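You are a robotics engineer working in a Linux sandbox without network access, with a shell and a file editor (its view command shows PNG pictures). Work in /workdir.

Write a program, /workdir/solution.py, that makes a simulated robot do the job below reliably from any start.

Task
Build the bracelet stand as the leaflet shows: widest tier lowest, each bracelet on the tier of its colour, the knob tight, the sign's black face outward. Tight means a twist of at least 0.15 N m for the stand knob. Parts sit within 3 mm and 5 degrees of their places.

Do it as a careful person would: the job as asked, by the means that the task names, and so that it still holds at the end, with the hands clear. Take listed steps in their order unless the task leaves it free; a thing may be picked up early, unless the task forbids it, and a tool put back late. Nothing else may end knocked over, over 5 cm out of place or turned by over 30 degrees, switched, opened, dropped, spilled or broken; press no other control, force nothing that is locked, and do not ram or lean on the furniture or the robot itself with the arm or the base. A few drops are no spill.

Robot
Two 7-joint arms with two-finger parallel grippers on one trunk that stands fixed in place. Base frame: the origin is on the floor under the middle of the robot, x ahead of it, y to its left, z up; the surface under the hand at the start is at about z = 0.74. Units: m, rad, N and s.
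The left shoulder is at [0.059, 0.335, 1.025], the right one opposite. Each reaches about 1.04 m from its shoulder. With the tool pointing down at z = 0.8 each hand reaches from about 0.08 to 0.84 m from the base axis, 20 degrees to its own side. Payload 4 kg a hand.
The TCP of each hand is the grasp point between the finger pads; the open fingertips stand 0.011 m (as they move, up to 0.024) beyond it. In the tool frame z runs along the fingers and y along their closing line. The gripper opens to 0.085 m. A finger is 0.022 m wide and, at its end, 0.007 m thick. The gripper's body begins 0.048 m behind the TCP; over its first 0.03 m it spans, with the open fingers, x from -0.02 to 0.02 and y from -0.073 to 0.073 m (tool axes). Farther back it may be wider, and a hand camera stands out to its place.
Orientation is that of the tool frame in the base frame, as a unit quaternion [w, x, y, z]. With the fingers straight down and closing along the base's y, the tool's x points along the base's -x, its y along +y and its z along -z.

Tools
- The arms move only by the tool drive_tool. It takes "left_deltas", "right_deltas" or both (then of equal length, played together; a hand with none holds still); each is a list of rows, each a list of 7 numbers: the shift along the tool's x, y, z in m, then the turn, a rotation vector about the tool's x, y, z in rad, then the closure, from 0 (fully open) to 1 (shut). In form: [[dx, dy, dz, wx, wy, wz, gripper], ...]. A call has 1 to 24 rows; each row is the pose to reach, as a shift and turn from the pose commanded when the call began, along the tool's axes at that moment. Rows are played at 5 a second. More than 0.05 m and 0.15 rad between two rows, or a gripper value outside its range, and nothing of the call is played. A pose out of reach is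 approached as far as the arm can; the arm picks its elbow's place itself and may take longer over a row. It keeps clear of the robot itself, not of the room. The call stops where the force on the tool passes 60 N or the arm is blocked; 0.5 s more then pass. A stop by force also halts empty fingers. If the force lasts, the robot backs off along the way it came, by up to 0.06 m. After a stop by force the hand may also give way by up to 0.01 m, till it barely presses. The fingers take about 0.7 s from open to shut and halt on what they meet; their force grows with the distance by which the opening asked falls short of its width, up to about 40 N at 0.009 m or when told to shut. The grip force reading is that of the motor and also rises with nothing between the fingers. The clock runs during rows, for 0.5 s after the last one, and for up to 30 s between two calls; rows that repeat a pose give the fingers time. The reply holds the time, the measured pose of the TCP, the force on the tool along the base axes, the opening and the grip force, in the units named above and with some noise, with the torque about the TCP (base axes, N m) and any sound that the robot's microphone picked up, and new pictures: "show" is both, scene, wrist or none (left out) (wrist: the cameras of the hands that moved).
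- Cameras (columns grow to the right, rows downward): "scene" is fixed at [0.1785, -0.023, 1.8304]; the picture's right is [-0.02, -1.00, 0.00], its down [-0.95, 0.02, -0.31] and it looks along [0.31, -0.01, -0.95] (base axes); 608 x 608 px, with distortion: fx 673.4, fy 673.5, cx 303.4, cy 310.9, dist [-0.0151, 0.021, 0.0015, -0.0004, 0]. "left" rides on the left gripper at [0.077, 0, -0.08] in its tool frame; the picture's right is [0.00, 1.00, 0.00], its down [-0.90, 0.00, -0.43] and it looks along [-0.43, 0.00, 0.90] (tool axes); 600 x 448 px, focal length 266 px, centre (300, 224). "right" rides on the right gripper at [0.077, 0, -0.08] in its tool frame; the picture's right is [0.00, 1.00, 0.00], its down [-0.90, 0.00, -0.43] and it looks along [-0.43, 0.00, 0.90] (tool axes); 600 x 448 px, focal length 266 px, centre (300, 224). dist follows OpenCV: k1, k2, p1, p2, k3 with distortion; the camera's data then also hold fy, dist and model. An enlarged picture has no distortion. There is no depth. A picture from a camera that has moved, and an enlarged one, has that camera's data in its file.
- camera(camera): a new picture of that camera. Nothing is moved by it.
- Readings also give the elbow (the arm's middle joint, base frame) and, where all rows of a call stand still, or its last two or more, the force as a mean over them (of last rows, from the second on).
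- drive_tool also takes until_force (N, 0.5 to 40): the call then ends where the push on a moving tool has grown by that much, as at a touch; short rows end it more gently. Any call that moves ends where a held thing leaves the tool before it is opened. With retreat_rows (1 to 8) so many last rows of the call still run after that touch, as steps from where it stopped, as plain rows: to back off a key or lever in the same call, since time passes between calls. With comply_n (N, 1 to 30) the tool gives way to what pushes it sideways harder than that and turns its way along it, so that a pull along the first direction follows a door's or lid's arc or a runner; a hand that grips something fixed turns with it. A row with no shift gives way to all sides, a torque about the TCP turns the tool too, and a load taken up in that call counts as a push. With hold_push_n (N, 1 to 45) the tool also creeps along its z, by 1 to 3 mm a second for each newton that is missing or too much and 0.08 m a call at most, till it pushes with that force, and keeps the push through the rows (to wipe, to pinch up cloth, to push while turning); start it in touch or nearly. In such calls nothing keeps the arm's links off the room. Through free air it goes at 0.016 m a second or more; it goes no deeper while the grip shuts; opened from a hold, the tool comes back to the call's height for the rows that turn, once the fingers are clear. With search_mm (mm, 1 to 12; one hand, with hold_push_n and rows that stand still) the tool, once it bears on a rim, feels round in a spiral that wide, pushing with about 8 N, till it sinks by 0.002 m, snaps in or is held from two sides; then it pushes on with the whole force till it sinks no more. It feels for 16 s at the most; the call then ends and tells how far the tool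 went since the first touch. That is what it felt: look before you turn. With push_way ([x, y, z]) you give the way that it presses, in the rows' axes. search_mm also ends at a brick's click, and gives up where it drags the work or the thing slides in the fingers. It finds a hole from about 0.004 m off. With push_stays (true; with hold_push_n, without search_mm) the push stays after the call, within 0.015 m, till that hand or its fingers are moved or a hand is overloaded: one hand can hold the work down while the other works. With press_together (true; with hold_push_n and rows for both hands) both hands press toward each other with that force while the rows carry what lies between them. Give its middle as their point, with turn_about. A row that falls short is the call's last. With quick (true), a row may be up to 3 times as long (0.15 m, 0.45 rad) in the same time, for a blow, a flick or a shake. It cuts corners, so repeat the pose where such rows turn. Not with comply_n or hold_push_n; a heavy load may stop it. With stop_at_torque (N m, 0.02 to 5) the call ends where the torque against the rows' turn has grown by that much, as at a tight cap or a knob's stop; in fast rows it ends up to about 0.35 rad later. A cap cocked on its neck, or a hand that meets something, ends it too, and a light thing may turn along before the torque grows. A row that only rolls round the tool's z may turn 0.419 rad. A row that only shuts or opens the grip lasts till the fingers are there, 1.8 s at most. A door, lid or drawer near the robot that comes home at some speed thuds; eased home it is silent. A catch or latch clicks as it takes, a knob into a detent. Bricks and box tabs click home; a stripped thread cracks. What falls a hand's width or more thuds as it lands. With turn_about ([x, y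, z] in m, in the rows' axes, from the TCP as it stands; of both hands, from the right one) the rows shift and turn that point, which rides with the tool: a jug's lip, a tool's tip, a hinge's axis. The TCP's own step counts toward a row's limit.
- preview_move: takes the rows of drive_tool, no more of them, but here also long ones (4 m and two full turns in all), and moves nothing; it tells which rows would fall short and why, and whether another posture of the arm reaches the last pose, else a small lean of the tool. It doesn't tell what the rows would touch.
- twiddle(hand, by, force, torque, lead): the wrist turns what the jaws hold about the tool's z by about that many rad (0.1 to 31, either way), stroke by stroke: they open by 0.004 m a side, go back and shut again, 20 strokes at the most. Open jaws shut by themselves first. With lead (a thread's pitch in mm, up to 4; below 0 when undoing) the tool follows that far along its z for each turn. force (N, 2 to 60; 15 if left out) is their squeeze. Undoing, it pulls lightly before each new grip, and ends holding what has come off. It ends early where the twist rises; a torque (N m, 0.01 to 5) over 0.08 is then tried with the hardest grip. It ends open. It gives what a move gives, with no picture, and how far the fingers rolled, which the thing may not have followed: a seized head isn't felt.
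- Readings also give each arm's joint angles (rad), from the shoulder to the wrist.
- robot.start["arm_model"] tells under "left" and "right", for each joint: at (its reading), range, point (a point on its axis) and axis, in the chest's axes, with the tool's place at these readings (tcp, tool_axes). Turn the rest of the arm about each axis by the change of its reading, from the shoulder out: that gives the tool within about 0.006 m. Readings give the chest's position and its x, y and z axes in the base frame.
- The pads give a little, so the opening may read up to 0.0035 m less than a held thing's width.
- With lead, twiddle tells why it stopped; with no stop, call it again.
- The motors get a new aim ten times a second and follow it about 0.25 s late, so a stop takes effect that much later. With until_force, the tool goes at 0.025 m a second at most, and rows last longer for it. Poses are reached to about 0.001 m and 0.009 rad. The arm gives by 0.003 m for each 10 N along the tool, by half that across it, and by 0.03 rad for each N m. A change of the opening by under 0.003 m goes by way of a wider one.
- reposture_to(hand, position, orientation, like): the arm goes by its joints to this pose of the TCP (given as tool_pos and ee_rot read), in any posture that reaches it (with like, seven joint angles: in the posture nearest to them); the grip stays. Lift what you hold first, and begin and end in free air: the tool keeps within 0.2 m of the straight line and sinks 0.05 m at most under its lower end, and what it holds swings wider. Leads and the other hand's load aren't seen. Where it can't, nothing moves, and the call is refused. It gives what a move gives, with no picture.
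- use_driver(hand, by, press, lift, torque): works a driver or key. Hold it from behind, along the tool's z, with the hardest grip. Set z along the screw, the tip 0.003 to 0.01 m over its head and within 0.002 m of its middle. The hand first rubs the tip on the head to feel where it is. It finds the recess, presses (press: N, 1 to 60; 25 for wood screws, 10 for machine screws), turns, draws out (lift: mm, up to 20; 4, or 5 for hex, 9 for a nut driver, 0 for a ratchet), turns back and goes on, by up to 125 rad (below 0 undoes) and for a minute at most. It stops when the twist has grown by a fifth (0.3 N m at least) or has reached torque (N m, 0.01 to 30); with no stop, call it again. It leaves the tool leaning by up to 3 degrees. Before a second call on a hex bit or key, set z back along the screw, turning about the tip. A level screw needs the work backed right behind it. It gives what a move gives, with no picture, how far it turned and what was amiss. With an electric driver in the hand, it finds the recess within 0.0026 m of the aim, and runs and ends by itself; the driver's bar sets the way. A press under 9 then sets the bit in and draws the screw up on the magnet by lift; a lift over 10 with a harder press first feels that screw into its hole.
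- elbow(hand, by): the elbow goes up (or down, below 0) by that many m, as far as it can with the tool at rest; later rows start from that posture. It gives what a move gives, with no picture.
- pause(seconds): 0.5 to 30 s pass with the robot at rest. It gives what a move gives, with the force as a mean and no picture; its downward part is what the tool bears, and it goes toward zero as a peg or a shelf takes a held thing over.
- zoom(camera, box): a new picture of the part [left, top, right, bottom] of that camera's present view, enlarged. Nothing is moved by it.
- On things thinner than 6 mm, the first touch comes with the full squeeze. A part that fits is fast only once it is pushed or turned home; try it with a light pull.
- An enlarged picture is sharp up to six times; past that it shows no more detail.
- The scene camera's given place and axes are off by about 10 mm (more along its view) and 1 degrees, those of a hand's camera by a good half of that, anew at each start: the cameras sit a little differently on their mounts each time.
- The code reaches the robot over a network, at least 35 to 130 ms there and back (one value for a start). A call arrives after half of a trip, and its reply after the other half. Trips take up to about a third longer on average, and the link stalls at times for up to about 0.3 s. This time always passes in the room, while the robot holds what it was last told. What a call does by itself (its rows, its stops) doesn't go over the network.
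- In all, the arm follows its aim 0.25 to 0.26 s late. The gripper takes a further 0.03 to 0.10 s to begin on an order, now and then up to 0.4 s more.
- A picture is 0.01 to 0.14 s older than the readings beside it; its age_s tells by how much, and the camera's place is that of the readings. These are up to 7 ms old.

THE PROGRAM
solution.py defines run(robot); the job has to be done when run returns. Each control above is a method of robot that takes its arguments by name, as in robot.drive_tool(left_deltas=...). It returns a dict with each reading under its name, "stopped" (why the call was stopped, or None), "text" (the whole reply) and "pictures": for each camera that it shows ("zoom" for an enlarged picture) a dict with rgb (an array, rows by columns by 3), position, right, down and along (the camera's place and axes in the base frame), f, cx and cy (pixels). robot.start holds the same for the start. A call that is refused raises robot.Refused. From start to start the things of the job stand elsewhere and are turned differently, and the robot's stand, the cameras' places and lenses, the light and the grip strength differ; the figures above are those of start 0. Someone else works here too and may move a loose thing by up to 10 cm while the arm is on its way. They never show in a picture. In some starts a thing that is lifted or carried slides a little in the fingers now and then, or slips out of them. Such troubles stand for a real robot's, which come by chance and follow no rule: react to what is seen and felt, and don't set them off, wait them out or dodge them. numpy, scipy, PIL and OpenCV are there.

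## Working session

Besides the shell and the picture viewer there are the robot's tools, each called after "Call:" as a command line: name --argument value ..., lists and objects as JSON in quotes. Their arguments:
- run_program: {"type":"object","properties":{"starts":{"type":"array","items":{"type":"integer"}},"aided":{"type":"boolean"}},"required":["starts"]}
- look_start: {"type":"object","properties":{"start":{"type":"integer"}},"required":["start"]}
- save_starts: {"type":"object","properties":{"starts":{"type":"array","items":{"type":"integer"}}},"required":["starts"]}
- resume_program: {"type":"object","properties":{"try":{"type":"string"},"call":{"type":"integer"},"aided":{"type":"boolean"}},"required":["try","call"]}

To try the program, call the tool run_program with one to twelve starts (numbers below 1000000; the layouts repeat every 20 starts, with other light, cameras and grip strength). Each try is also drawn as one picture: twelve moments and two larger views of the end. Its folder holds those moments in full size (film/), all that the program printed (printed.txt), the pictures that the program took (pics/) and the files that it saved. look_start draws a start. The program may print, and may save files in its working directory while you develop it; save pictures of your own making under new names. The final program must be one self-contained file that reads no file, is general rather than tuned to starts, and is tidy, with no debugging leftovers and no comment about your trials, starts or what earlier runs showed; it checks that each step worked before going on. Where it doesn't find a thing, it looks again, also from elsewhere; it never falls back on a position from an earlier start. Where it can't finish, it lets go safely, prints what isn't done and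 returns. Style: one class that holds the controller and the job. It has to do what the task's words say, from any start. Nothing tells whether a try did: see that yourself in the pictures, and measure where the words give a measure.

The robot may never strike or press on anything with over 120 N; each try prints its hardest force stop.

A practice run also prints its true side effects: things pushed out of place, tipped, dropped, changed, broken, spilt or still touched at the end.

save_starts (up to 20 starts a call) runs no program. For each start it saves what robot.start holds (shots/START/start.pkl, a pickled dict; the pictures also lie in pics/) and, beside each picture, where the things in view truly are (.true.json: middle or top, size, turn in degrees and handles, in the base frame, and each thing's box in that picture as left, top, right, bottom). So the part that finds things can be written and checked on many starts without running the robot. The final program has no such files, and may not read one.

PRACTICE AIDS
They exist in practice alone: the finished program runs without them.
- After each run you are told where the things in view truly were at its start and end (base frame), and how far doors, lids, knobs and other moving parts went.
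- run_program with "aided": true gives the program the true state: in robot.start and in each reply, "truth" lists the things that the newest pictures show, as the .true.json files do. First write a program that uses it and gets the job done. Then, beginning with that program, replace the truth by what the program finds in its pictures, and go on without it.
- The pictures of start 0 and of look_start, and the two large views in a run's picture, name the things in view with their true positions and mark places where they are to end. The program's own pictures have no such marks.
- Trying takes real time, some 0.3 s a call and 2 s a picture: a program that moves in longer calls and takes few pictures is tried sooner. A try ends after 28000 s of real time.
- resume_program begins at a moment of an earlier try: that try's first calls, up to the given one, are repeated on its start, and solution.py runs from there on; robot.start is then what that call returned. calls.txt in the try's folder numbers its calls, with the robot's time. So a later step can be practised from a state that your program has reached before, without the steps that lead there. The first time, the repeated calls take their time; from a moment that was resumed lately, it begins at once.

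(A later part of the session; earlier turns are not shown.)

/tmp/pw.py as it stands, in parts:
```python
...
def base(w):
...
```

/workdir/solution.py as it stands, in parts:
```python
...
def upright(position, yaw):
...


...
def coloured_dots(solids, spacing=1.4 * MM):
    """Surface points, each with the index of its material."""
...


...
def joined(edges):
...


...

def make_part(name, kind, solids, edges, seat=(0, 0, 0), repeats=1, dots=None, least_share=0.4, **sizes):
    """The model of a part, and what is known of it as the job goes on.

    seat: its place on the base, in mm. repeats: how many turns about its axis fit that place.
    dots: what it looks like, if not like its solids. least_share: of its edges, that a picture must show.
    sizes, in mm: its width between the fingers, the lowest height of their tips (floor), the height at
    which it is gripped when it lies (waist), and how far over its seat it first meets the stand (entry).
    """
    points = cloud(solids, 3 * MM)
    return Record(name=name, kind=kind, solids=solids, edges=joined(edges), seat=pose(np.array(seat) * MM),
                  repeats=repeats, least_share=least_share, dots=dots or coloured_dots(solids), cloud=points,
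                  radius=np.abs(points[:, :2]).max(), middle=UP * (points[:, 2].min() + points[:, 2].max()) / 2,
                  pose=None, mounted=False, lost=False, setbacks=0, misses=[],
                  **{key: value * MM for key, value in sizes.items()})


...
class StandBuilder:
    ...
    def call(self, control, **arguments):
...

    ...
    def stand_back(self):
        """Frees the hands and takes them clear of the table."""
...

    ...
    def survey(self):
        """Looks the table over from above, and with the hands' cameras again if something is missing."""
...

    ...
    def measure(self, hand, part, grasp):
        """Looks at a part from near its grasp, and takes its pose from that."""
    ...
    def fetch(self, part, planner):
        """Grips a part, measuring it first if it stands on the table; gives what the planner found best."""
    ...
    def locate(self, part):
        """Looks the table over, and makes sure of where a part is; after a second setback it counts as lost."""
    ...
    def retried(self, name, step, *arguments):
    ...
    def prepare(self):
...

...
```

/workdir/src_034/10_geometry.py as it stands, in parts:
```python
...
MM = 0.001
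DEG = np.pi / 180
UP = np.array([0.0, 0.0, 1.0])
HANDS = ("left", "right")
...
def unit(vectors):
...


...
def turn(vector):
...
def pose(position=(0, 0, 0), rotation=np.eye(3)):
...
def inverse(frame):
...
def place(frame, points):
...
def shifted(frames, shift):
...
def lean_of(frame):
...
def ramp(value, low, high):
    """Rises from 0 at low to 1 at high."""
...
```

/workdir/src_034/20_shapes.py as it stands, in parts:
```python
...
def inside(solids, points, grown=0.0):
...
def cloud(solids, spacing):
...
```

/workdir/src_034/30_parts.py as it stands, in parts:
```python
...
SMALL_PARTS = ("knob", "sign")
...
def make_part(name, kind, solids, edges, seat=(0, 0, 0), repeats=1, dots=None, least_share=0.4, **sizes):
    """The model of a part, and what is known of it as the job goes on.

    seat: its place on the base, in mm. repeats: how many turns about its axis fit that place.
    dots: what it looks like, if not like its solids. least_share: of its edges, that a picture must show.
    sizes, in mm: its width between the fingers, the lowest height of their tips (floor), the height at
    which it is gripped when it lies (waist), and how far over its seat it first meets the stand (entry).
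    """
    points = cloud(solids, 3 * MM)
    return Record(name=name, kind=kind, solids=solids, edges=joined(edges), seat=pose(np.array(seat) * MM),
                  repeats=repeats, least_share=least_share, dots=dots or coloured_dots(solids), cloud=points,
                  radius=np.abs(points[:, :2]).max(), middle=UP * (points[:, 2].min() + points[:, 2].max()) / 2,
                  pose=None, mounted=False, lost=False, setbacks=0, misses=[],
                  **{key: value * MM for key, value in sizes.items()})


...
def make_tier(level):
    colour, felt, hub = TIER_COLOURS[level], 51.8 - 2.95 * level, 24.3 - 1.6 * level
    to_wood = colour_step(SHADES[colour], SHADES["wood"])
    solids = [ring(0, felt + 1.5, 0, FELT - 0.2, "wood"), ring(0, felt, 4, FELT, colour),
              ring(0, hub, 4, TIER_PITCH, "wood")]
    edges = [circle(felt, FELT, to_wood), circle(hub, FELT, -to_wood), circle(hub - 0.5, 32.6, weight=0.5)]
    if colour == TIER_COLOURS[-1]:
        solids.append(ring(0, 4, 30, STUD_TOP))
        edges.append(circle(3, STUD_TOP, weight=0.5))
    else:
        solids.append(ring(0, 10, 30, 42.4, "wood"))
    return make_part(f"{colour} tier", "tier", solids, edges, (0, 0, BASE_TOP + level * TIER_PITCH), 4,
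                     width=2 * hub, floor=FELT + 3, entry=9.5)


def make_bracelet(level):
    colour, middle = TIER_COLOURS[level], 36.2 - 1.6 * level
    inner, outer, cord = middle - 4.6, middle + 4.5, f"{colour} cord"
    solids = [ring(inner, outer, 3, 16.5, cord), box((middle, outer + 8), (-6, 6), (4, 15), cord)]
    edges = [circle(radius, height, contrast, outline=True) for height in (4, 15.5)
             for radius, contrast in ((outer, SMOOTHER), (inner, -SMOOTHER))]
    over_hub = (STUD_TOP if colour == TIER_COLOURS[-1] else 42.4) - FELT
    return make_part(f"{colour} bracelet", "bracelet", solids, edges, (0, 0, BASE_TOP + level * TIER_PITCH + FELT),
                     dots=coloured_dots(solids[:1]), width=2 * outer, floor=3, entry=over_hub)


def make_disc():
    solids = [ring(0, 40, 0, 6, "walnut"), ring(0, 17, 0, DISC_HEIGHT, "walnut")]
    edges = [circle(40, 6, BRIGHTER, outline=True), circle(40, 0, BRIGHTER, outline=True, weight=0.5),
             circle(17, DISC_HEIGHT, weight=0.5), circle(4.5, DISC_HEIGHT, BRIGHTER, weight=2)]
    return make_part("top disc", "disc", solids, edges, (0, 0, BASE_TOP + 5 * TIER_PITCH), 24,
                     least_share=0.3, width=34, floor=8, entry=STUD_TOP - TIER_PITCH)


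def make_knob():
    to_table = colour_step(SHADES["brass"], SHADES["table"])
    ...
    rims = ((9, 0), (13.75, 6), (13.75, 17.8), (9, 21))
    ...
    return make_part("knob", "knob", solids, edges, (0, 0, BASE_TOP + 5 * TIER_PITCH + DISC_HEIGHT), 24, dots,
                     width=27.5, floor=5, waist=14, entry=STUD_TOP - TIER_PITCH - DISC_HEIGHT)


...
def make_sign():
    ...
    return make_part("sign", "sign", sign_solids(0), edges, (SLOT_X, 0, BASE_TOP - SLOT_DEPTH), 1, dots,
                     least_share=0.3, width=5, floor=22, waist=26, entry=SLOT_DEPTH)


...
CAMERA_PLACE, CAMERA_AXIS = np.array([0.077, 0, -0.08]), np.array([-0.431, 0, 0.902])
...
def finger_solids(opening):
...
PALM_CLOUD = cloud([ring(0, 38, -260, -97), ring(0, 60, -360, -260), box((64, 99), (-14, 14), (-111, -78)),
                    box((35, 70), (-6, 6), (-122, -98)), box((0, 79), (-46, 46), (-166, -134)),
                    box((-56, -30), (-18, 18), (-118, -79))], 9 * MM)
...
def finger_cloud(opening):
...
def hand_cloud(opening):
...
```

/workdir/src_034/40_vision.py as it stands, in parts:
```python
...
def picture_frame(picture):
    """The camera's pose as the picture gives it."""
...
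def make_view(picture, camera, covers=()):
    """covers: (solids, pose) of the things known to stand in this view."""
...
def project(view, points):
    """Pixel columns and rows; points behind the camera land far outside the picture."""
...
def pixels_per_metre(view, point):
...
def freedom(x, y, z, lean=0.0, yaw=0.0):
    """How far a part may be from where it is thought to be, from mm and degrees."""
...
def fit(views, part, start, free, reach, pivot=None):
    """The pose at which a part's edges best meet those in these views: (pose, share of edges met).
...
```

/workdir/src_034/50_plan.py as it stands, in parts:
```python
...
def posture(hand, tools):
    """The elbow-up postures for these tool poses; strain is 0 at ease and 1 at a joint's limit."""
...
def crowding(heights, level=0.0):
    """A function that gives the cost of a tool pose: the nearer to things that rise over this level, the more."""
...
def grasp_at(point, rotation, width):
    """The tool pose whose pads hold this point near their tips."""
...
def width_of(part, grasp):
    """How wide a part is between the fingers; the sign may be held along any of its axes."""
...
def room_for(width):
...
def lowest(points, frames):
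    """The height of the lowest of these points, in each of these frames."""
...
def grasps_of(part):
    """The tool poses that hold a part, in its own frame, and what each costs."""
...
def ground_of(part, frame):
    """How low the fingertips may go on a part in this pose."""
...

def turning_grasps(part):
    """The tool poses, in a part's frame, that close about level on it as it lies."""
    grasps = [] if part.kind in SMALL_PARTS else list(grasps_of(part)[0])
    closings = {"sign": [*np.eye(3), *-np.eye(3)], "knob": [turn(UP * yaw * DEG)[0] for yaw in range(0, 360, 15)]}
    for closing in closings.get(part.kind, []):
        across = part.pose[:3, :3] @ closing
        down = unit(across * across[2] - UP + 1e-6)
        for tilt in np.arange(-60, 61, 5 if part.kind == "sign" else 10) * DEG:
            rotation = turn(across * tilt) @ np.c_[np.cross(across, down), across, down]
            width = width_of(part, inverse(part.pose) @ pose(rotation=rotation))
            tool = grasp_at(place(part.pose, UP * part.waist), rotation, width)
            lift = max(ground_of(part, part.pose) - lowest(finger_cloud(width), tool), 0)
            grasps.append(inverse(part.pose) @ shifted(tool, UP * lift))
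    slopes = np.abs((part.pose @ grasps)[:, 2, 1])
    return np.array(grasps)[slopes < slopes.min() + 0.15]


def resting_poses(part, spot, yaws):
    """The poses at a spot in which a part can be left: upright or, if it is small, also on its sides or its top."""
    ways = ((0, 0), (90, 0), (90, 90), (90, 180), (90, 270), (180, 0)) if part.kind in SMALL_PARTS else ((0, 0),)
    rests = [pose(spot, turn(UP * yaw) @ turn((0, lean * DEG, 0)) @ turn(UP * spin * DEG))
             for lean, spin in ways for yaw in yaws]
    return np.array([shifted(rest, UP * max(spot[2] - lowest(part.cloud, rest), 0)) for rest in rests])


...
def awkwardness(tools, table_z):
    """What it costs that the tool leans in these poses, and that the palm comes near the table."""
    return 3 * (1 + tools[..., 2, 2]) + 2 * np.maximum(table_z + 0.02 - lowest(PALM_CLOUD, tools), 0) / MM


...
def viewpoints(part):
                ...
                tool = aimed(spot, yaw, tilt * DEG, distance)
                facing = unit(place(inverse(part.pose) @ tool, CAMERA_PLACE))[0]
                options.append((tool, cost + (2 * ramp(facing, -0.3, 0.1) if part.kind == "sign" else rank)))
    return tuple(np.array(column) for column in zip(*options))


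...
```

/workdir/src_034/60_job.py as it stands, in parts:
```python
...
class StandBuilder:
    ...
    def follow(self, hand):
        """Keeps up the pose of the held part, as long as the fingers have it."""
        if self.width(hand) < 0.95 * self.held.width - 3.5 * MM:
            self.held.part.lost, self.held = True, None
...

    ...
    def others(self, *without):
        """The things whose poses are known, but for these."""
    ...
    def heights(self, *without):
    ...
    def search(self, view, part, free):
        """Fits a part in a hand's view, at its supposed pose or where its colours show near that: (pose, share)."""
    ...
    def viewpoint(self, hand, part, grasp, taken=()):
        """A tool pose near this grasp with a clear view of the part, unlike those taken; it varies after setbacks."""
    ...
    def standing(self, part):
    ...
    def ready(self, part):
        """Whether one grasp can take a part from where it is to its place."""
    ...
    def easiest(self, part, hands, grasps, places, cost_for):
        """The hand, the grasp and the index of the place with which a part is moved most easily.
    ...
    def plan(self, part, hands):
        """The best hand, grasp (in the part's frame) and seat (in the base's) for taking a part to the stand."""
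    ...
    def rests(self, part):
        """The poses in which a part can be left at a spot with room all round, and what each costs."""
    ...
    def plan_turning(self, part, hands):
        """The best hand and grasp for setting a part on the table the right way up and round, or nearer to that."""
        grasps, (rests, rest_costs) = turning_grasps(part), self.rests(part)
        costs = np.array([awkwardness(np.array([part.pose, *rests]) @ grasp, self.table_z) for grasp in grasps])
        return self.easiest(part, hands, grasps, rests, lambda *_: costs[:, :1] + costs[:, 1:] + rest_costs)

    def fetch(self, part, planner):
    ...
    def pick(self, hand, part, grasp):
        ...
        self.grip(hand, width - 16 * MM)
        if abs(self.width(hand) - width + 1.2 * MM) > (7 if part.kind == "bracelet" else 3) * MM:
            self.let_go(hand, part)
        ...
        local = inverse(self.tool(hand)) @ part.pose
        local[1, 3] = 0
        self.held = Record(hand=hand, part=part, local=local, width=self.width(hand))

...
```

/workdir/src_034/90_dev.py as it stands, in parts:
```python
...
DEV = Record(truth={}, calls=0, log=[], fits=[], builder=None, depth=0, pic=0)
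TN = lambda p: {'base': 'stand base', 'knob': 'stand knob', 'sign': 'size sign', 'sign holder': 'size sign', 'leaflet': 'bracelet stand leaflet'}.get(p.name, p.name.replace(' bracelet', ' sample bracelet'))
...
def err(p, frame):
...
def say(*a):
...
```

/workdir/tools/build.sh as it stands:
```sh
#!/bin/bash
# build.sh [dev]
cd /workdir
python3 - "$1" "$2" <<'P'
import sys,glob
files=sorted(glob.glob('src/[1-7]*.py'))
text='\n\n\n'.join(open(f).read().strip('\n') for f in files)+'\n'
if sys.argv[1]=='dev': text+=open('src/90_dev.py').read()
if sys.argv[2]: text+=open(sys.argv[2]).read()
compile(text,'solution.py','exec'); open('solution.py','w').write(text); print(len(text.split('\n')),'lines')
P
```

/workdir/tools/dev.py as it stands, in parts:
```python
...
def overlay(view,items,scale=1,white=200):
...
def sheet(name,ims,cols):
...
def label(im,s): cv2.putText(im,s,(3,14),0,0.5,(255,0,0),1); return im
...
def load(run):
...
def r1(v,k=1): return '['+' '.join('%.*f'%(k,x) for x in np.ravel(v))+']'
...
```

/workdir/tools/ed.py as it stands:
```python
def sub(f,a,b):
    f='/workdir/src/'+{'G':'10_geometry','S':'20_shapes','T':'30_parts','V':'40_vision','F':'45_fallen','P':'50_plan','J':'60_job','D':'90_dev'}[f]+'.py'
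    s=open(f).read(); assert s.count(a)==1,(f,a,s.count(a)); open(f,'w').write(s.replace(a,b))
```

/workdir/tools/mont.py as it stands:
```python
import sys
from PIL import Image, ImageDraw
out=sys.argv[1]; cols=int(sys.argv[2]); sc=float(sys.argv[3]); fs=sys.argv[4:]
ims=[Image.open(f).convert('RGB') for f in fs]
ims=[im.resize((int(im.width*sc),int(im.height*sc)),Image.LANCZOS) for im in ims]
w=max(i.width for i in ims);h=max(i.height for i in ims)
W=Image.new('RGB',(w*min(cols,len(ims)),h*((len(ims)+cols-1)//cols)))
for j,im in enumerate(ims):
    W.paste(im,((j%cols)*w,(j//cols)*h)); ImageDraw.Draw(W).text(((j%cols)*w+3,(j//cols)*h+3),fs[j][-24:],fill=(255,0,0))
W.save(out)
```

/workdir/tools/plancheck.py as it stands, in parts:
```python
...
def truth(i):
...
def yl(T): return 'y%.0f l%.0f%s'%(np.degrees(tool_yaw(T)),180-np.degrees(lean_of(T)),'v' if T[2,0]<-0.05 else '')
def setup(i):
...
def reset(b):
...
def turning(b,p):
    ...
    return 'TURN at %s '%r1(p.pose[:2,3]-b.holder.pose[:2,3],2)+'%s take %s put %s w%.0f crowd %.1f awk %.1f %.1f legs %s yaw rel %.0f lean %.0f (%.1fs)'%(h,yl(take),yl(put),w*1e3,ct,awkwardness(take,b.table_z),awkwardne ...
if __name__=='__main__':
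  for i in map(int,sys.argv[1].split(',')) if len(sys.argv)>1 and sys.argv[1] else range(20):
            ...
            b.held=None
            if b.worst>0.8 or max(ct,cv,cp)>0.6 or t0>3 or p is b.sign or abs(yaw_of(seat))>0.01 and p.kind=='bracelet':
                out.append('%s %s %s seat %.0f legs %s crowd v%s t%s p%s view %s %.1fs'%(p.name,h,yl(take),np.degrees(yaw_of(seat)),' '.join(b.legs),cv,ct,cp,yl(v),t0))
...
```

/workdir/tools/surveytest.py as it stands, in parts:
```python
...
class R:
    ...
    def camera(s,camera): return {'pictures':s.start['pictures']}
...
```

```bash
cd /workdir && python - <<'E'
exec(open('tools/ed.py').read())
sub('P','''                facing = unit(place(inverse(part.pose) @ tool, CAMERA_PLACE))[0]
                options.append((tool, cost + (2 * ramp(facing, -0.3, 0.1) if part.kind == "sign" else rank)))
''','''                facing = unit(place(inverse(part.pose) @ tool, CAMERA_PLACE))[0]
                off_face = 2 * (facing > 0) + 8 * ramp(abs(facing), 0.3, 0.1) ** 2
                options.append((tool, cost + (off_face if part.kind == "sign" else rank)))
''')
E
cat > tools/signview.py <<'E'
exec(open('/workdir/tools/plancheck.py').read().split("if __name__")[0])
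for i in range(20):
    b=setup(i)
    if b.base.pose is None or b.holder.pose is None: 
        for j in range(i,420,20):
            if os.path.exists(f'/workdir/shots/{j}'):
                b=setup(j)
                if all(t.pose is not None for t in (b.base,b.holder,b.leaflet)): break
    for p in b.steps[:-1]: p.pose=b.base.pose@p.seat; p.mounted=True
    p=b.sign; out=[]
    def view(h,g):
        v=b.viewpoint(h,p,p.pose@g); f=unit(place(inverse(p.pose)@v,CAMERA_PLACE))[0]
        out.append('%s face %.2f eff %.1f crowd %.1f d %.2f'%(h[0],f,posture(h,v).effort,crowding(b.heights())(h,hand_cloud(b.opening[h]),v),np.linalg.norm(place(v,CAMERA_PLACE)-p.pose[:3,3])))
    for _ in range(3):
        if not b.ready(p): reset(b); h,g,k=b.plan_turning(p,HANDS); view(h,g); turning(b,p)
    reset(b); h,g,seat=b.plan(p,HANDS); view(h,g); p.pose=b.base.pose@seat; b.opening[h]=0.015; view(h,g)
    print(i,' | '.join(out),flush=True)
E
python tools/signview.py; cat src/20_shapes.py | sed -n 1,60p
```

```text
0 r face -0.56 eff 0.0 crowd 0.0 d 0.21 | r face -0.65 eff 0.0 crowd 0.0 d 0.21
1 l face -0.39 eff 0.4 crowd 0.0 d 0.21 | l face -0.62 eff 0.0 crowd 0.0 d 0.21
2 l face -0.39 eff 0.3 crowd 0.5 d 0.21 | l face -0.61 eff 0.0 crowd 0.0 d 0.21
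3 l face -0.37 eff 1.3 crowd 0.5 d 0.21 | l face -0.61 eff 0.0 crowd 0.0 d 0.21
4 l face -0.37 eff 0.0 crowd 0.0 d 0.21 | l face -0.33 eff 0.0 crowd 0.0 d 0.21 | l face -0.56 eff 0.0 crowd 0.0 d 0.21
5 l face -0.39 eff 0.4 crowd 0.0 d 0.21 | l face -0.65 eff 0.0 crowd 0.0 d 0.21
6 l face -0.33 eff 0.0 crowd 0.0 d 0.21 | r face -0.43 eff 0.4 crowd 0.0 d 0.21 | r face -0.37 eff 0.0 crowd 0.0 d 0.21
7 r face -0.34 eff 0.0 crowd 0.0 d 0.21 | r face -0.56 eff 0.0 crowd 0.0 d 0.21
8 r face -0.46 eff 0.0 crowd 0.0 d 0.21 | r face -0.65 eff 0.0 crowd 0.0 d 0.21
9 r face -0.34 eff 0.0 crowd 0.0 d 0.21 | r face -0.46 eff 0.0 crowd 0.0 d 0.21
10 l face -0.34 eff 0.0 crowd 0.5 d 0.21 | l face -0.65 eff 0.0 crowd 0.0 d 0.21
11 l face -0.37 eff 0.0 crowd 0.0 d 0.21 | l face -0.65 eff 0.0 crowd 0.0 d 0.21
12 r face -0.63 eff 0.0 crowd 0.0 d 0.21 | r face -0.39 eff 0.0 crowd 0.5 d 0.21
13 l face -0.39 eff 0.2 crowd 0.0 d 0.21 | l face -0.65 eff 0.0 crowd 0.0 d 0.21
14 l face -0.39 eff 1.2 crowd 0.0 d 0.21 | l face -0.54 eff 0.0 crowd 0.0 d 0.21
15 l face -0.39 eff 0.2 crowd 0.5 d 0.21 | l face -0.55 eff 0.0 crowd 0.0 d 0.21
16 l face -0.39 eff 0.3 crowd 0.0 d 0.21 | l face -0.65 eff 0.0 crowd 0.0 d 0.21
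17 l face -0.39 eff 0.4 crowd 0.0 d 0.21 | l face -0.64 eff 0.0 crowd 0.0 d 0.21
18 l face -0.39 eff 0.1 crowd 0.0 d 0.21 | l face -0.65 eff 0.0 crowd 0.0 d 0.21
19 l face -0.33 eff 0.3 crowd 0.0 d 0.21 | l face -0.64 eff 0.0 crowd 0.0 d 0.21
# ---------------------------------------------------------------- shapes (given in mm)

def ring(inner, outer, bottom, top, material=None):
    return Record(low=np.array([-outer, -outer, bottom]) * MM, high=np.array([outer, outer, top]) * MM,
                  radii=(inner * MM if inner else -1.0, outer * MM), material=material)


def box(xs, ys, zs, material=None):
    low, high = np.sort(np.array([xs, ys, zs], float) * MM).T
    return Record(low=low, high=high, radii=None, material=material)


def inside(solids, points, grown=0.0):
    result = np.zeros(points.shape[:-1], bool)
    radius = np.hypot(points[..., 0], points[..., 1])
    for solid in solids:
        within = ((points > solid.low - grown) & (points < solid.high + grown)).all(-1)
        if solid.radii:
            within &= (radius > solid.radii[0] - grown) & (radius < solid.radii[1] + grown)
        result |= within
    return result


def skin(solid, spacing):
    """Points that cover a solid's surface."""
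    axes = [np.linspace(a, b, int(np.ceil((b - a) / spacing)) + 1) for a, b in zip(solid.low, solid.high)]
    points = np.stack(np.meshgrid(*axes), -1).reshape(-1, 3)
    return points[inside([solid], points, 0.2 * MM) & ~inside([solid], points, -spacing)]


def cloud(solids, spacing):
    return np.vstack([skin(solid, spacing) for solid in solids])


def coloured_dots(solids, spacing=1.4 * MM):
    """Surface points, each with the index of its material."""
    materials = list(dict.fromkeys(solid.material for solid in solids))
    skins = [skin(solid, spacing) for solid in solids]
    labels = [np.full(len(points), materials.index(solid.material)) for solid, points in zip(solids, skins)]
    return Record(points=np.vstack(skins), labels=np.concatenate(labels), materials=materials)


def masked(dots, points):
    """The dots, with points of no particular look that may cover them."""
    return Record(points=np.vstack([dots.points, points]), materials=dots.materials,
                  labels=np.r_[dots.labels, np.full(len(points), len(dots.materials))])


# Channels: logarithms of red, green and blue, and the texture that marks braided cord.
ANY = np.zeros(4)
BRIGHTER = np.array([0.4, 0.4, 0.4, 0.0])
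SMOOTHER = np.array([0.0, 0.0, 0.0, -1.0])


def edge(points, tangents, face, contrast=ANY, outline=False, weight=1):
    """Points along an edge, running anticlockwise round the face (given by its normal) whose rim it is.

    contrast is the way the picture's channels change outward across it (none: any way).
    An outline edge counts only where it is part of the silhouette.
    """
```

```bash
cd /workdir && python - <<'E'
exec(open('tools/ed.py').read())
sub('P','(off_face if part.kind == "sign" else rank)','(off_face if part.kind == "sign" and not part.lost else rank)')
E
cat > tools/blocked.py <<'E'
exec(open('/workdir/tools/plancheck.py').read().split("if __name__")[0])
from scipy.spatial import cKDTree
from multiprocessing import Pool
def full(i):
    for j in range(i,420,20):
        if os.path.exists(f'/workdir/shots/{j}'):
            b=setup(j)
            if all(t.pose is not None for t in b.things): return b
    return None
def case(a):
    kind,n=a; rng=np.random.default_rng(n); b=full(n%20)
    if b is None: return None
    p={'knob':b.knob,'sign':b.sign,'disc':b.disc,'tier':b.tiers[rng.integers(1,5)],'bracelet':b.bracelets[rng.integers(1,5)]}[kind]
    for q in b.steps[:b.steps.index(p)]: q.pose=b.base.pose@q.seat; q.mounted=True
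    near=rng.choice(['base','holder','leaflet','top'],p=[.65,.1,.15,.1] if kind=='knob' else [.8,.2,0,0])
    lean=rng.choice({'knob':[90,90,90,0,180],'sign':[90,-90]}.get(kind,[0]))
    R=turn(UP*rng.uniform(0,6.28))@turn((0,lean*DEG,0)); z=b.table_z+0.024*(near=='top')
    obs=np.vstack([place(t.pose,cloud(t.solids,(3 if t is b.leaflet else 1.5)*MM)) for t in b.others(p)]); tree=cKDTree(obs); low=cKDTree(obs[obs[:,2]>z+0.001])
    o={'base':b.base,'top':b.base,'holder':b.holder,'leaflet':b.leaflet}[near]; gap=rng.choice([1.5,3,8,15,25])*MM
    d=turn(UP*rng.uniform(0,6.28))[0]; c=o.pose[:3,3].copy()
    if near=='leaflet': d=-o.pose[:3,0]; c+=o.pose[:3,1]*rng.uniform(-.2,.2)
    if near=='top': d=-turn(UP*rng.uniform(-.6,.6))@o.pose[:3,0]; gap=min(gap,.008)
    for s in np.arange(0,.4,.001):
        F=pose(c+d*s,R); F[2,3]+=z-lowest(p.cloud,F)
        if s>(0.05 if o is b.base else 0.01) and low.query(place(F,p.cloud),distance_upper_bound=.05)[0].min()>gap and not inside(b.base.solids,place(inverse(b.base.pose)@F,p.cloud),-MM).any(): break
    p.pose=F; p.lost=True; p.lost=not b.standing(p); reset(b); b.failures={'left':0,'right':0}; t0=time.time()
    head='%s %3d %-7s lean %3d gap %4.1f x%.2f'%(kind,n,near,lean,gap*1e3,F[0,3])
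    try:
        ready=b.ready(p); h,g,k=(b.plan if ready else b.plan_turning)(p,HANDS)
    except RuntimeError as e: return -9,head+' '+str(e)
    t0=time.time()-t0; w=width_of(p,g); take=F@g; op=room_for(w)
    body=np.vstack([PALM_CLOUD,cloud(finger_solids(op),2*MM)])
    cl=min(tree.query(place(shifted(take,UP*u),body),distance_upper_bound=.03)[0].min() for u in (0,.01,.02,.045))
    ef=posture(h,take).effort; to='' if ready else 'to lean %.0f'%np.degrees(lean_of(b.rests(p)[0][k]))
    return (min(cl*1e3,30) if ef<20 else -5),head+' clear %.1f eff %.1f %s %s w%.0f skew %.0f %s %.1fs'%(min(cl*1e3,30),ef,h[0],yl(take),w*1e3,np.degrees(np.arcsin(min(abs(g[2,1]),1))),to,t0)
if __name__=='__main__':
    for spec in sys.argv[1].split(','):
        kind,N=spec.split(':'); R=[r for r in Pool(2).map(case,[(kind,n) for n in range(int(N))]) if r]
        bad=[r[1] for r in R if r[0]<float(sys.argv[2] if len(sys.argv)>2 else 2)]
        print('\n'.join(bad[:24])); print(kind,'bad',len(bad),'of',len(R),flush=True)
E
time python tools/blocked.py knob:60,sign:40,tier:20,bracelet:30,disc:20
```

```text
knob   0 base    lean  90 gap  1.5 x0.51 clear 0.2 eff 0.1 l y6 l20 w28 skew 0 to lean 90 0.6s
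knob   5 leaflet lean  90 gap  8.0 x0.76 clear 0.1 eff 0.5 l y-77 l40v w28 skew 0 to lean 0 0.4s
knob   7 leaflet lean  90 gap 15.0 x0.69 clear 0.1 eff 0.3 l y81 l0 w28 skew 0 to lean 90 1.0s
knob   8 top     lean  90 gap  3.0 x0.39 no hand can get at it
knob  12 top     lean  90 gap  1.5 x0.31 no hand can get at it
knob  13 leaflet lean  90 gap 25.0 x0.62 clear 0.4 eff 0.0 l y94 l50 w28 skew 0 to lean 0 0.4s
knob  14 base    lean  90 gap 15.0 x0.44 clear 0.3 eff 0.1 r y129 l50 w28 skew 0 to lean 90 0.5s
knob  15 leaflet lean  90 gap  3.0 x0.71 clear 0.7 eff 0.0 r y-164 l50 w28 skew 0 to lean 90 0.4s
knob  17 base    lean  90 gap  8.0 x0.55 clear 0.2 eff 0.0 r y-48 l40 w28 skew 0 to lean 90 0.4s
knob  21 base    lean  90 gap 15.0 x0.39 clear 0.2 eff 0.0 l y32 l50 w28 skew 0 to lean 0 0.3s
knob  23 base    lean  90 gap  1.5 x0.50 clear 0.1 eff 0.0 l y41 l50 w28 skew 0 to lean 0 0.3s
knob  25 base    lean  90 gap  3.0 x0.60 no hand can get at it
knob  26 base    lean  90 gap  1.5 x0.34 clear 0.2 eff 0.3 l y-104 l40v w28 skew 0 to lean 90 0.4s
knob  27 base    lean 180 gap  1.5 x0.49 clear 0.2 eff 0.5 r y176 l40v w28 skew 0 to lean 90 1.7s
knob  29 base    lean  90 gap  8.0 x0.49 clear 1.6 eff 0.0 r y-85 l50 w28 skew 0 to lean 90 0.7s
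knob  30 base    lean  90 gap  1.5 x0.53 no hand can get at it
knob  31 base    lean  90 gap 15.0 x0.37 clear 0.1 eff 0.0 r y-10 l40v w28 skew 0 to lean 0 0.5s
knob  32 base    lean  90 gap  3.0 x0.35 clear 0.2 eff 0.6 r y116 l50 w28 skew 0 to lean 0 0.5s
knob  34 leaflet lean  90 gap  3.0 x0.73 clear 0.4 eff 0.0 r y-126 l50 w28 skew 0 to lean 0 0.5s
knob  37 holder  lean  90 gap  1.5 x0.64 clear 0.2 eff 0.0 l y73 l20 w28 skew 0 to lean 90 0.4s
knob  38 base    lean  90 gap 15.0 x0.52 clear 0.1 eff 0.0 l y-132 l20v w28 skew 0 to lean 90 0.4s
knob  43 base    lean  90 gap  1.5 x0.43 clear 0.2 eff 0.0 l y122 l30 w28 skew 0 to lean 90 0.5s
knob  45 base    lean  90 gap 15.0 x0.38 clear 0.2 eff 0.0 l y112 l20 w28 skew 0 to lean 90 0.4s
knob  46 base    lean  90 gap  3.0 x0.42 clear 0.1 eff 0.0 l y-136 l0 w28 skew 0 to lean 90 0.5s
knob bad 29 of 57
sign   7 holder  lean -90 gap 15.0 x0.54 clear 0.2 eff 0.0 r y171 l5 w52 skew 90 to lean 90 0.5s
sign  13 holder  lean  90 gap 25.0 x0.76 no hand can get at it
sign  38 base    lean  90 gap 15.0 x0.78 no hand can get at it
sign bad 3 of 38
tier   3 base    lean   0 gap 25.0 x0.83 no hand can get at it
tier   5 holder  lean   0 gap 15.0 x0.87 no hand can get at it
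tier  13 holder  lean   0 gap 25.0 x0.77 no hand can get at it
tier bad 3 of 19
bracelet   3 base    lean   0 gap 25.0 x0.83 no hand can get at it
bracelet  13 holder  lean   0 gap 25.0 x0.76 no hand can get at it
bracelet  15 holder  lean   0 gap  3.0 x0.55 clear 0.3 eff 0.0 r y-56 l24v w72 skew 0  0.4s
bracelet  25 base    lean   0 gap  8.0 x0.86 no hand can get at it
bracelet  28 holder  lean   0 gap 15.0 x0.80 no hand can get at it
bracelet bad 5 of 29
disc   5 holder  lean   0 gap 15.0 x0.87 no hand can get at it
disc  13 holder  lean   0 gap 25.0 x0.77 no hand can get at it
disc bad 2 of 19
real	3m26.838s
user	6m33.761s
sys	0m2.067s
```

```bash
cd /workdir && python - <<'E'
exec(open('tools/ed.py').read())
s=open('src/50_plan.py').read(); a=s.index('def turning_grasps'); b=s.index('def resting_poses')
open('src/50_plan.py','w').write(s[:a]+'''def turning_grasps(part):
    """The tool poses, in a part's frame, that close about level on it as it lies, and what each costs.

    Where room is short, a small part can be taken with the edges of the pads, and the knob from any side.
    """
    options = [] if part.kind in SMALL_PARTS else [(grasp, 0) for grasp in grasps_of(part)[0]]
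    axes, bearing = part.pose[:3, :3].T, np.arctan2(part.pose[1, 2], part.pose[0, 2])
    closings = {"sign": [*axes, *-axes], "knob": [turn(UP * (bearing + yaw * DEG))[:, 0] for yaw in range(0, 360, 10)]}
    for across in closings.get(part.kind, []):
        down, skew = unit(across * across[2] - UP + 1e-6), abs(across @ axes[2]) * (part.kind == "knob")
        for tilt in np.arange(-60, 61, 5 if part.kind == "sign" else 10) * DEG:
            rotation = turn(across * tilt) @ np.c_[np.cross(across, down), across, down]
            width = width_of(part, inverse(part.pose) @ pose(rotation=rotation))
            for aside in (0, -7, 7):
                tool = grasp_at(place(part.pose, UP * part.waist) + rotation[:, 0] * aside * MM, rotation, width)
                lift = max(ground_of(part, part.pose) - lowest(finger_cloud(width), tool), 0)
                options.append((inverse(part.pose) @ shifted(tool, UP * lift), 6 * skew ** 0.5 + 0.5 * abs(aside)))
    grasps, costs = (np.array(column) for column in zip(*options))
    slopes = np.abs((part.pose @ grasps)[:, 2, 1])
    level = slopes < slopes.min() + 0.15
    return grasps[level], costs[level]


'''+s[b:])
sub('P','''    """What it costs that the tool leans in these poses, and that the palm comes near the table."""
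    return 3 * (1 + tools[..., 2, 2]) + 2 * np.maximum(table_z + 0.02 - lowest(PALM_CLOUD, tools), 0) / MM
''','''    """What it costs that the tool leans in these poses, above all to its side, and that the palm nears the table."""
    leaning = 3 * (1 + tools[..., 2, 2]) + 30 * np.maximum(np.abs(tools[..., 2, 1]) - 0.1, 0)
    return leaning + 2 * np.maximum(table_z + 0.02 - lowest(PALM_CLOUD, tools), 0) / MM
''')
sub('J','''        grasps, (rests, rest_costs) = turning_grasps(part), self.rests(part)
        costs = np.array([awkwardness(np.array([part.pose, *rests]) @ grasp, self.table_z) for grasp in grasps])
        return self.easiest(part, hands, grasps, rests, lambda *_: costs[:, :1] + costs[:, 1:] + rest_costs)
''','''        (grasps, grasp_costs), (rests, rest_costs) = turning_grasps(part), self.rests(part)
        taking = grasp_costs + awkwardness(part.pose @ grasps, self.table_z)
        putting = rest_costs + [awkwardness(rests @ grasp, self.table_z) for grasp in grasps]
        return self.easiest(part, hands, grasps, rests, lambda *_: taking[:, None] + putting)
''')
sub('J','''> (7 if part.kind == "bracelet" else 3) * MM:''','''> part.slack:''')
sub('J','''        local[1, 3] = 0
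''','''        local[1, 3] -= place(local, part.middle)[1]
''')
sub('J','0.95 * self.held.width - 3.5 * MM','0.95 * self.held.width - self.held.part.slack')
sub('T','''    sizes, in mm: its width between the fingers, the lowest height of their tips (floor), the height at
    which it is gripped when it lies (waist), and how far over its seat it first meets the stand (entry).
''','''    sizes, in mm: its width between the fingers and how much that may vary (slack), the lowest height of their
    tips (floor), the height at which it is gripped when it lies (waist), and how far over its seat it first
    meets the stand (entry).
''')
sub('T','width=2 * hub, floor','width=2 * hub, slack=3, floor')
sub('T','width=2 * outer, floor','width=2 * outer, slack=7, floor')
sub('T','width=34, floor','width=34, slack=3, floor')
sub('T','width=27.5, floor','width=27.5, slack=9, floor')
sub('T','width=5, floor','width=5, slack=3, floor')
E
grep -h -B1 -A0 'slipped' runs/0*/dev.txt | grep -v '^--' | cut -c1-150 | tail -12; grep -h ' grip ' runs/029*/dev.txt | grep -o 'w[0-9.-]*' | awk '{v=substr($1,2)+0; if (v<8) print v}' | sort -n | uniq -c | tr '\n' ' '; time python tools/blocked.py knob:60
```

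```text
 137  291.2 !! play it slipped out of the fingers
 254  509.8    drive_tool says: stopped in row 7 (right hand): the held thing left the tool; the commanded pose is now the measured one
 254  509.8 !! play it slipped out of the fingers
 254  509.8 !! exp it slipped out of the fingers
 522 1119.3    drive_tool says: heard: thud | stopped in row 13 (left hand): the held thing left the tool; the commanded pose is now the measured one
 522 1119.3 !! play it slipped out of the fingers
 388  894.5    drive_tool says: heard: thud | stopped in row 15 (right hand): the held thing left the tool; the commanded pose is now the measured one
 388  894.5 !! play it slipped out of the fingers
1070 2899.1    drive_tool says: stopped in row 7 (right hand): the held thing left the tool; the commanded pose is now the measured one
1070 2899.1 !! play it slipped out of the fingers
1188 3192.6    drive_tool says: stopped in row 7 (right hand): the held thing left the tool; the commanded pose is now the measured one
1188 3192.6 !! play it slipped out of the fingers
      2 4.4       2 4.5       2 4.7       3 4.8       1 4.9       2 5       1 5.1 knob   6 base    lean 180 gap  3.0 x0.42 clear 0.7 eff 0.0 l y25 l50 w28 skew 0 to lean 90 5.8s
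knob bad 1 of 57
real	3m31.282s
user	6m34.353s
sys	0m3.230s
```

```bash
cd /workdir && ls runs/034_start1026/pics/*.png | tail -42 | xargs -n1 basename | tr '\n' ' '; grep -n twiddle runs/034_start1026/calls.txt; ls runs/034_start1021/pics/*zoom.png | head -5;  python tools/mont.py pics/a.png 4 0.62 $(ls runs/034_start1026/pics/*zoom.png | tail -9 | head -6) $(ls runs/034_start1021/pics/*zoom.png | head -4 | tail -2)
```

```text
387_scene.png 390_left.png 391_zoom.png 394_left.png 401_left.png 420_left.png 424_scene.png 427_right.png 428_zoom.png 431_right.png 440_right.png 450_right.png 451_zoom.png 455_scene.png 459_left.png 460_zoom.png 463_left.png 470_left.png 481_left.png 485_scene.png 488_right.png 489_zoom.png 492_right.png 500_right.png 562_right.png 563_zoom.png 567_scene.png 570_left.png 586_left.png 587_zoom.png 591_scene.png 595_right.png 596_zoom.png 599_right.png 612_scene.png 616_right.png 617_zoom.png 620_right.png 627_right.png 635_right.png 653_right.png 654_zoom.png 501:501 881.2 s twiddle
502:502 941.4 s twiddle
503:503 1002.1 s twiddle
527:527 1055.9 s twiddle
runs/034_start1021/pics/081_zoom.png
runs/034_start1021/pics/114_zoom.png
runs/034_start1021/pics/138_zoom.png
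runs/034_start1021/pics/147_zoom.png
runs/034_start1021/pics/180_zoom.png
```

View /workdir/pics/a.png

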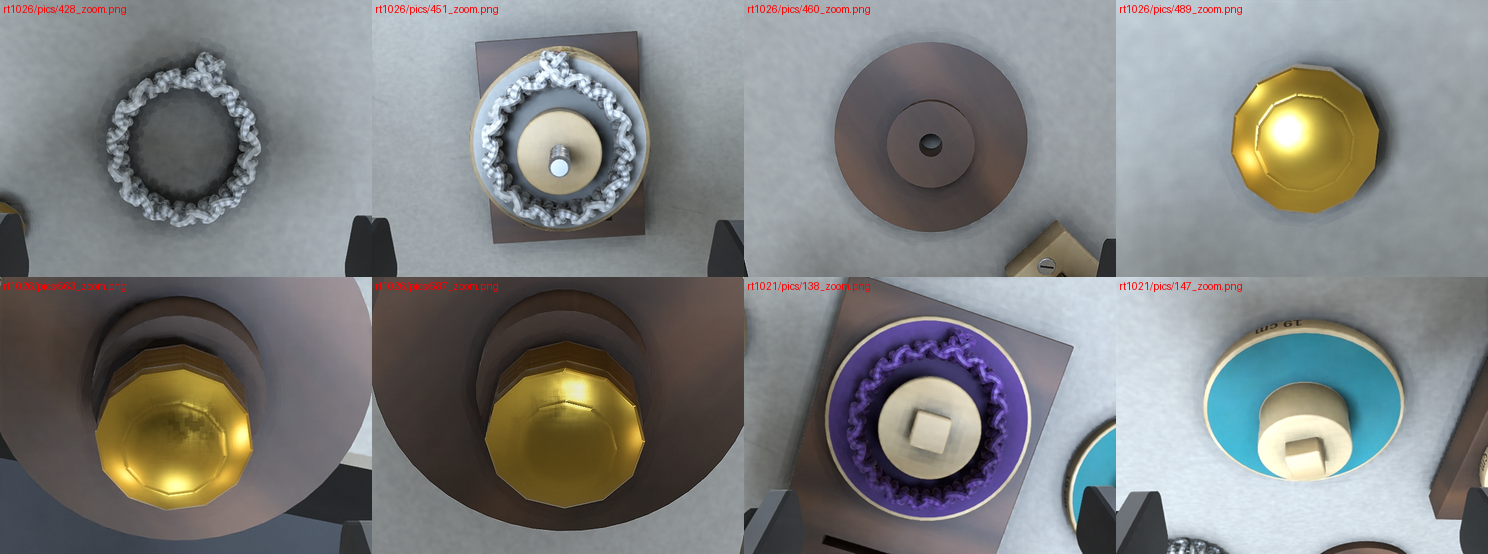

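```bash
cd /workdir && python - <<'E'
import re,glob,numpy as np,collections
S=collections.defaultdict(list); A=collections.defaultdict(list)
for f in sorted(glob.glob('runs/0*/dev.txt')):
    if int(f.split('/')[1][:3])<19: continue
    prev=None
    for l in open(f):
        m=re.search(r'fit (.*?) pic \d+ share ([\d.]+)',l)
        if m: prev=float(m[2])
        m=re.search(r'inspect == (.*?) (True|False)',l)
        if m: S[m[1]].append(prev)
        m=re.search(r' align (.+)',l)
        if m and m[1].strip(): v=[float(x) for x in m[1].split()]; A[len(v)].append(v)
for k,v in S.items(): print(k,len(v),np.percentile(v,[0,10,50]).round(2))
for k,v in A.items(): print(k,np.mean(v,0).round(1),np.std(v,0).round(1))
E
cat > tools/knobcheck.py <<'E'
exec(open('/workdir/tools/dev.py').read())
K={'033':{1009:(413,-150),1010:(513,0),1011:(418,-110),1012:(379,-105),1013:(429,-2),1014:(527,-100),1015:(504,-51),1016:(451,41),1017:(532,-49),1018:(422,-52)},
'034':{1019:(576,58),1020:(475,-63),1021:(472,6),1022:(453,55),1023:(549,-91),1025:(514,-50),1026:(299,44),1027:(413,-100),1028:(463,-49)}}
def pic(f):
    j=json.load(open(f[:-4]+'.json')); j['rgb']=cv2.imread(f)[...,::-1]; return make_view(j,picture_frame(j))
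ims=[]; k=make_knob(); sh=[]
for r in K:
  for s,(x,y) in K[r].items():
    P=pose((x*MM,y*MM,0.74))@k.seat
    for f in sorted(glob.glob(f'/workdir/runs/{r}_start{s}/pics/*zoom.png')):
        v=pic(f); c=place(P,k.middle)
        if np.linalg.norm(v.camera[:3,3]-c)<0.2 and np.linalg.norm(project(v,c)-[300,224])/pixels_per_metre(v,c)<0.01 and 224/pixels_per_metre(v,c)<0.03:
            Q=shifted(P,v.camera[:3,:2]@(np.array([300,224])-project(v,place(P,k.cloud.mean(0))))/pixels_per_metre(v,c))
            F,share=fit([v],k,Q,freedom(1.5,1.5,5),5*MM); sh.append(share)
            ims.append(label(cv2.resize(overlay(v,[(k,F,(255,0,0))],2),None,fx=.25,fy=.25,interpolation=cv2.INTER_AREA),f'{s} {share:.2f} {r1((F-Q)[:3,3]*1e3)}'))
print(r1(sh,2)); sheet('/workdir/pics/a.png',ims,5)
E
python tools/knobcheck.py
```

```text
purple tier 22 [0.82 0.93 1.  ]
purple bracelet 22 [0.72 0.74 0.83]
teal tier 20 [0.86 0.89 0.99]
teal bracelet 27 [0.73 0.76 0.84]
yellow tier 20 [1. 1. 1.]
yellow bracelet 21 [0.77 0.78 0.87]
pink tier 20 [0.96 0.96 1.  ]
pink bracelet 22 [0.8  0.83 0.86]
white tier 20 [0.64 0.89 0.98]
white bracelet 23 [0.79 0.81 0.9 ]
top disc 20 [0.53 0.55 0.62]
knob 19 [0.63 0.71 0.92]
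sign 19 [0.75 0.84 0.97]
1 [-0.2] [0.5]
2 [-0.2 -0.1] [0.6 0.5]
3 [-0.  -0.2 -0.1] [1.1 1.1 1. ]
4 [-0.8 -0.2 -0.1 -0.2] [1.  0.9 1.1 1. ]
5 [-1.8 -1.6 -1.6 -2.  -1.7] [0.6 0.9 1.1 1.1 1. ]
[0.84 0.53 0.68 0.88 0.95 0.33 0.57 0.29 0.23 0.23 0.79 0.63 0.39 0.87 0.66 0.41 0.61 0.94 0.15 0.48 0.39 0.28]
```

View /workdir/pics/a.png

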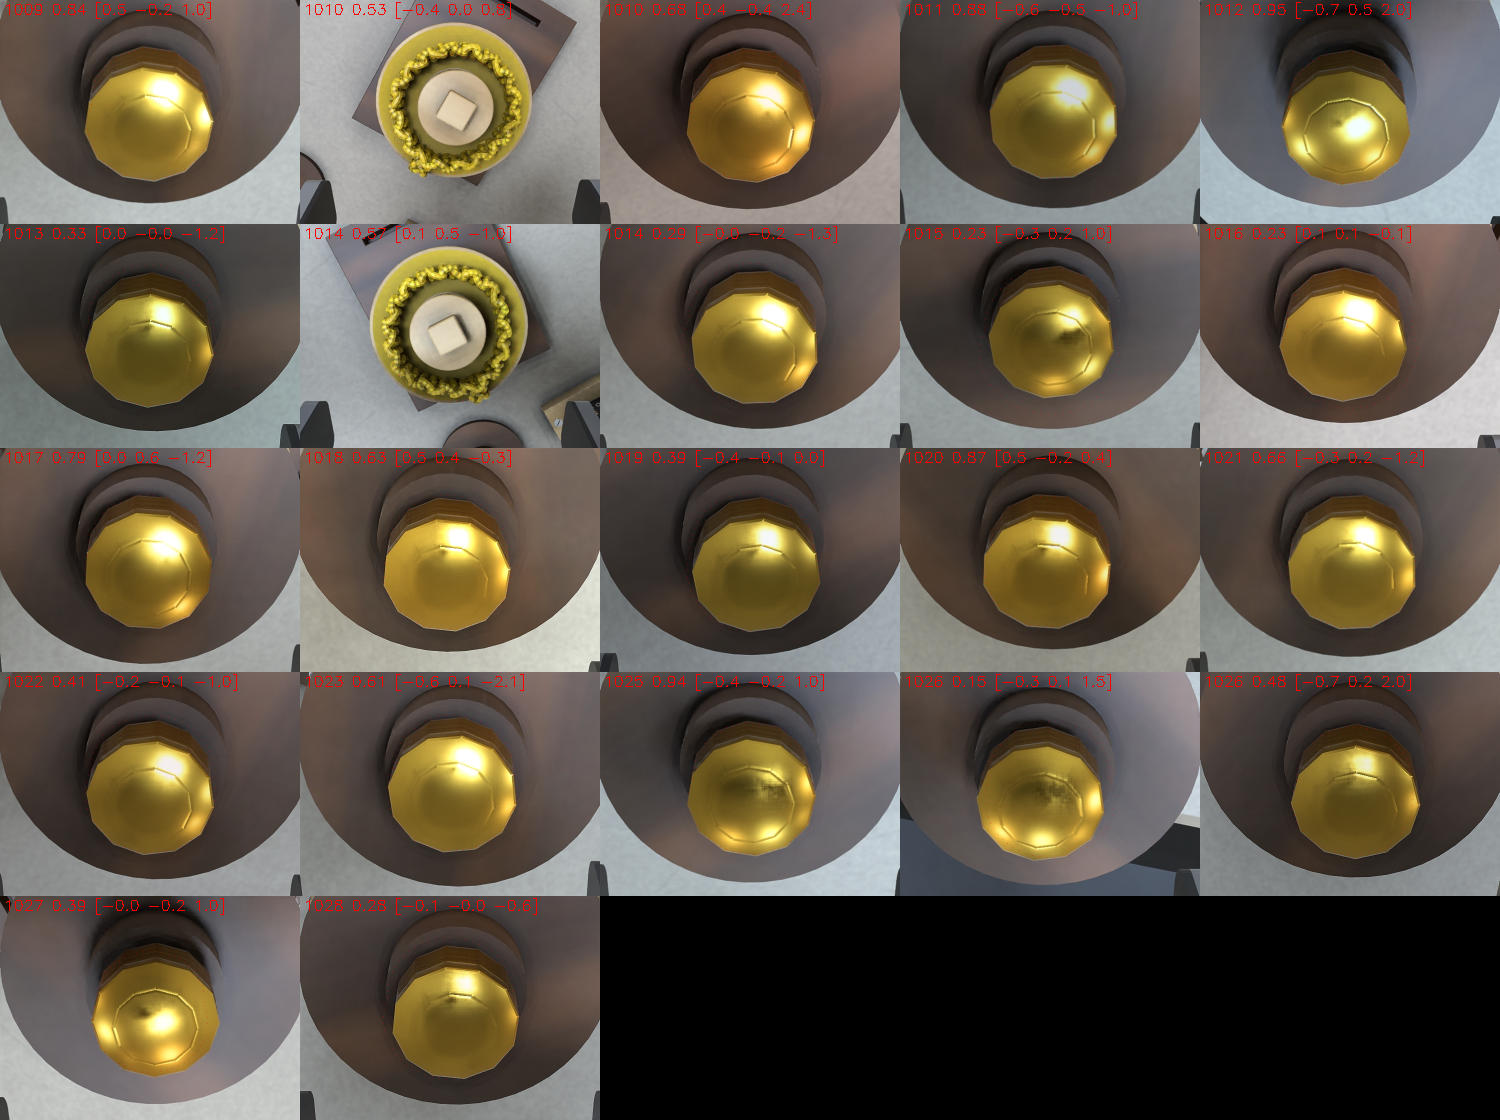

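```bash
cd /workdir && python - <<'E'
exec(open('tools/ed.py').read())
sub('T','seat=(0, 0, 0), repeats=1, dots=None, least_share=0.4, **sizes):','seat=(0, 0, 0), repeats=1, dots=None, least_share=0.4, lead=0, **sizes):')
sub('T','''    dots: what it looks like''','''    lead: by how many degrees it is laid anticlockwise, since the knob winds the lowest tiers the other way.
    dots: what it looks like''')
sub('T','''edges=joined(edges), seat=pose(np.array(seat) * MM),
                  repeats=repeats, least_share=least_share, dots=dots or coloured_dots(solids), cloud=points,
                  radius=np.abs(points[:, :2]).max(), middle=UP * (points[:, 2].min() + points[:, 2].max()) / 2,
                  pose=None,''','''edges=joined(edges), dots=dots or coloured_dots(solids),
                  seat=upright(np.array(seat) * MM, lead * DEG), repeats=repeats, least_share=least_share,
                  radius=np.abs(points[:, :2]).max(), middle=UP * (points[:, 2].min() + points[:, 2].max()) / 2,
                  cloud=points, pose=None,''')
sub('T','''dots=coloured_dots(solids[:1]), width=2 * outer, slack=7, floor=3, entry=over_hub)''','''dots=coloured_dots(solids[:1]), lead=max(2 - level, 0),
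                     width=2 * outer, slack=7, floor=3, entry=over_hub)''')
E
cat > exp/corner.py <<'E'
from scipy.spatial import cKDTree
def lay(b,p,rests):
    b.rests=lambda part:(np.array(rests),np.zeros(len(rests)))
    try: b.locate(p); b.fetch(p,b.plan_turning); p.lost=True; b.stand_back()
    finally: del b.rests
def experiment(b):
    b.prepare(); p=b.knob
    for part in b.steps[:-2]: b.retried(part.name,b.mount_part,part)
    rng=np.random.default_rng(int(abs(b.base.pose[0,3]*1e4+b.base.pose[1,3]*1e3)))
    pickle.dump(dict(calls=DEV.calls, vars={k: v for k, v in vars(b).items() if k not in('robot','prepare')}, start=b.robot.start), open('state_%d.pkl' % DEV.calls, 'wb'))
    def handle(part):
        hand,grasp,seat=b.plan(part,HANDS); b.measure(hand,part,part.pose@grasp)
        t=DEV.truth[TN(part)]; say('#### recovered',part.name,'setbacks',part.setbacks,'tilt',t['tilt'],t['foot_top_z'],err(part,part.pose),'base',err(b.base,B0))
    b.handle=handle; B0=b.base.pose
    for near,skew in (('base',rng.choice([30,45,150,135])),('base',rng.choice([90,70,110,60])),(rng.choice(['top','top','holder']),rng.uniform(30,150)),('base',rng.uniform(20,160))):
        try:
            b.stand_back(); p.setbacks=0; b.failures=dict.fromkeys(HANDS,0); b.survey()
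            rests=[r for r in b.rests(p)[0] if abs(r[2,2])<.1]; lay(b,p,rests)
            z=b.table_z+0.024*(near=='top'); o=b.holder if near=='holder' else b.base
            obs=np.vstack([place(t.pose,t.cloud) for t in b.others(p)]); low=cKDTree(obs[obs[:,2]>z+0.001])
            d=-o.pose[:3,0] if near=='top' else o.pose[:3,1]*rng.choice([-1,1])
            c=o.pose[:3,3]+(o.pose[:3,0]*rng.uniform(-.04,.03) if near=='base' else o.pose[:3,1]*0.045*rng.choice([-1,1])*(near=='top'))
            R=turn(UP*(np.arctan2(d[1],d[0])+skew*DEG*rng.choice([-1,1])))@turn((0,np.pi/2,0))
            for s in np.arange(0.04 if near=='top' else 0.06,.4,.001):
                F=pose(c+d*s,R); F[2,3]+=z-lowest(p.cloud,F)
                if low.query(place(F,p.cloud))[0].min()>0.003 and not inside(o.solids,place(inverse(o.pose)@F,p.cloud),-MM).any(): break
            say('==== lay',near,skew); lay(b,p,[F@upright((0,0,0),a*DEG) for a in range(0,360,15)])
            b.call('camera',camera='scene'); t=DEV.truth[TN(p)]
            say('#### laid',near,skew,'at',r1(place(inverse(b.base.pose),t['centre'])*1e3,0),'tilt',t['tilt'],'base',err(b.base,B0))
            p.setbacks=1; b.failures['right']=1; b.retried(p.name,b.mount_part,p)
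        except RuntimeError as e: say('!! exp',e)
    del b.handle; p.setbacks=0
    for part in b.steps[-2:]: b.retried(part.name,b.mount_part,part)
    b.stand_back()
DEV_ATTEMPTS,DEV_STATES=5,False
E
tools/build.sh dev exp/corner.py
```

```text
2103 lines
```

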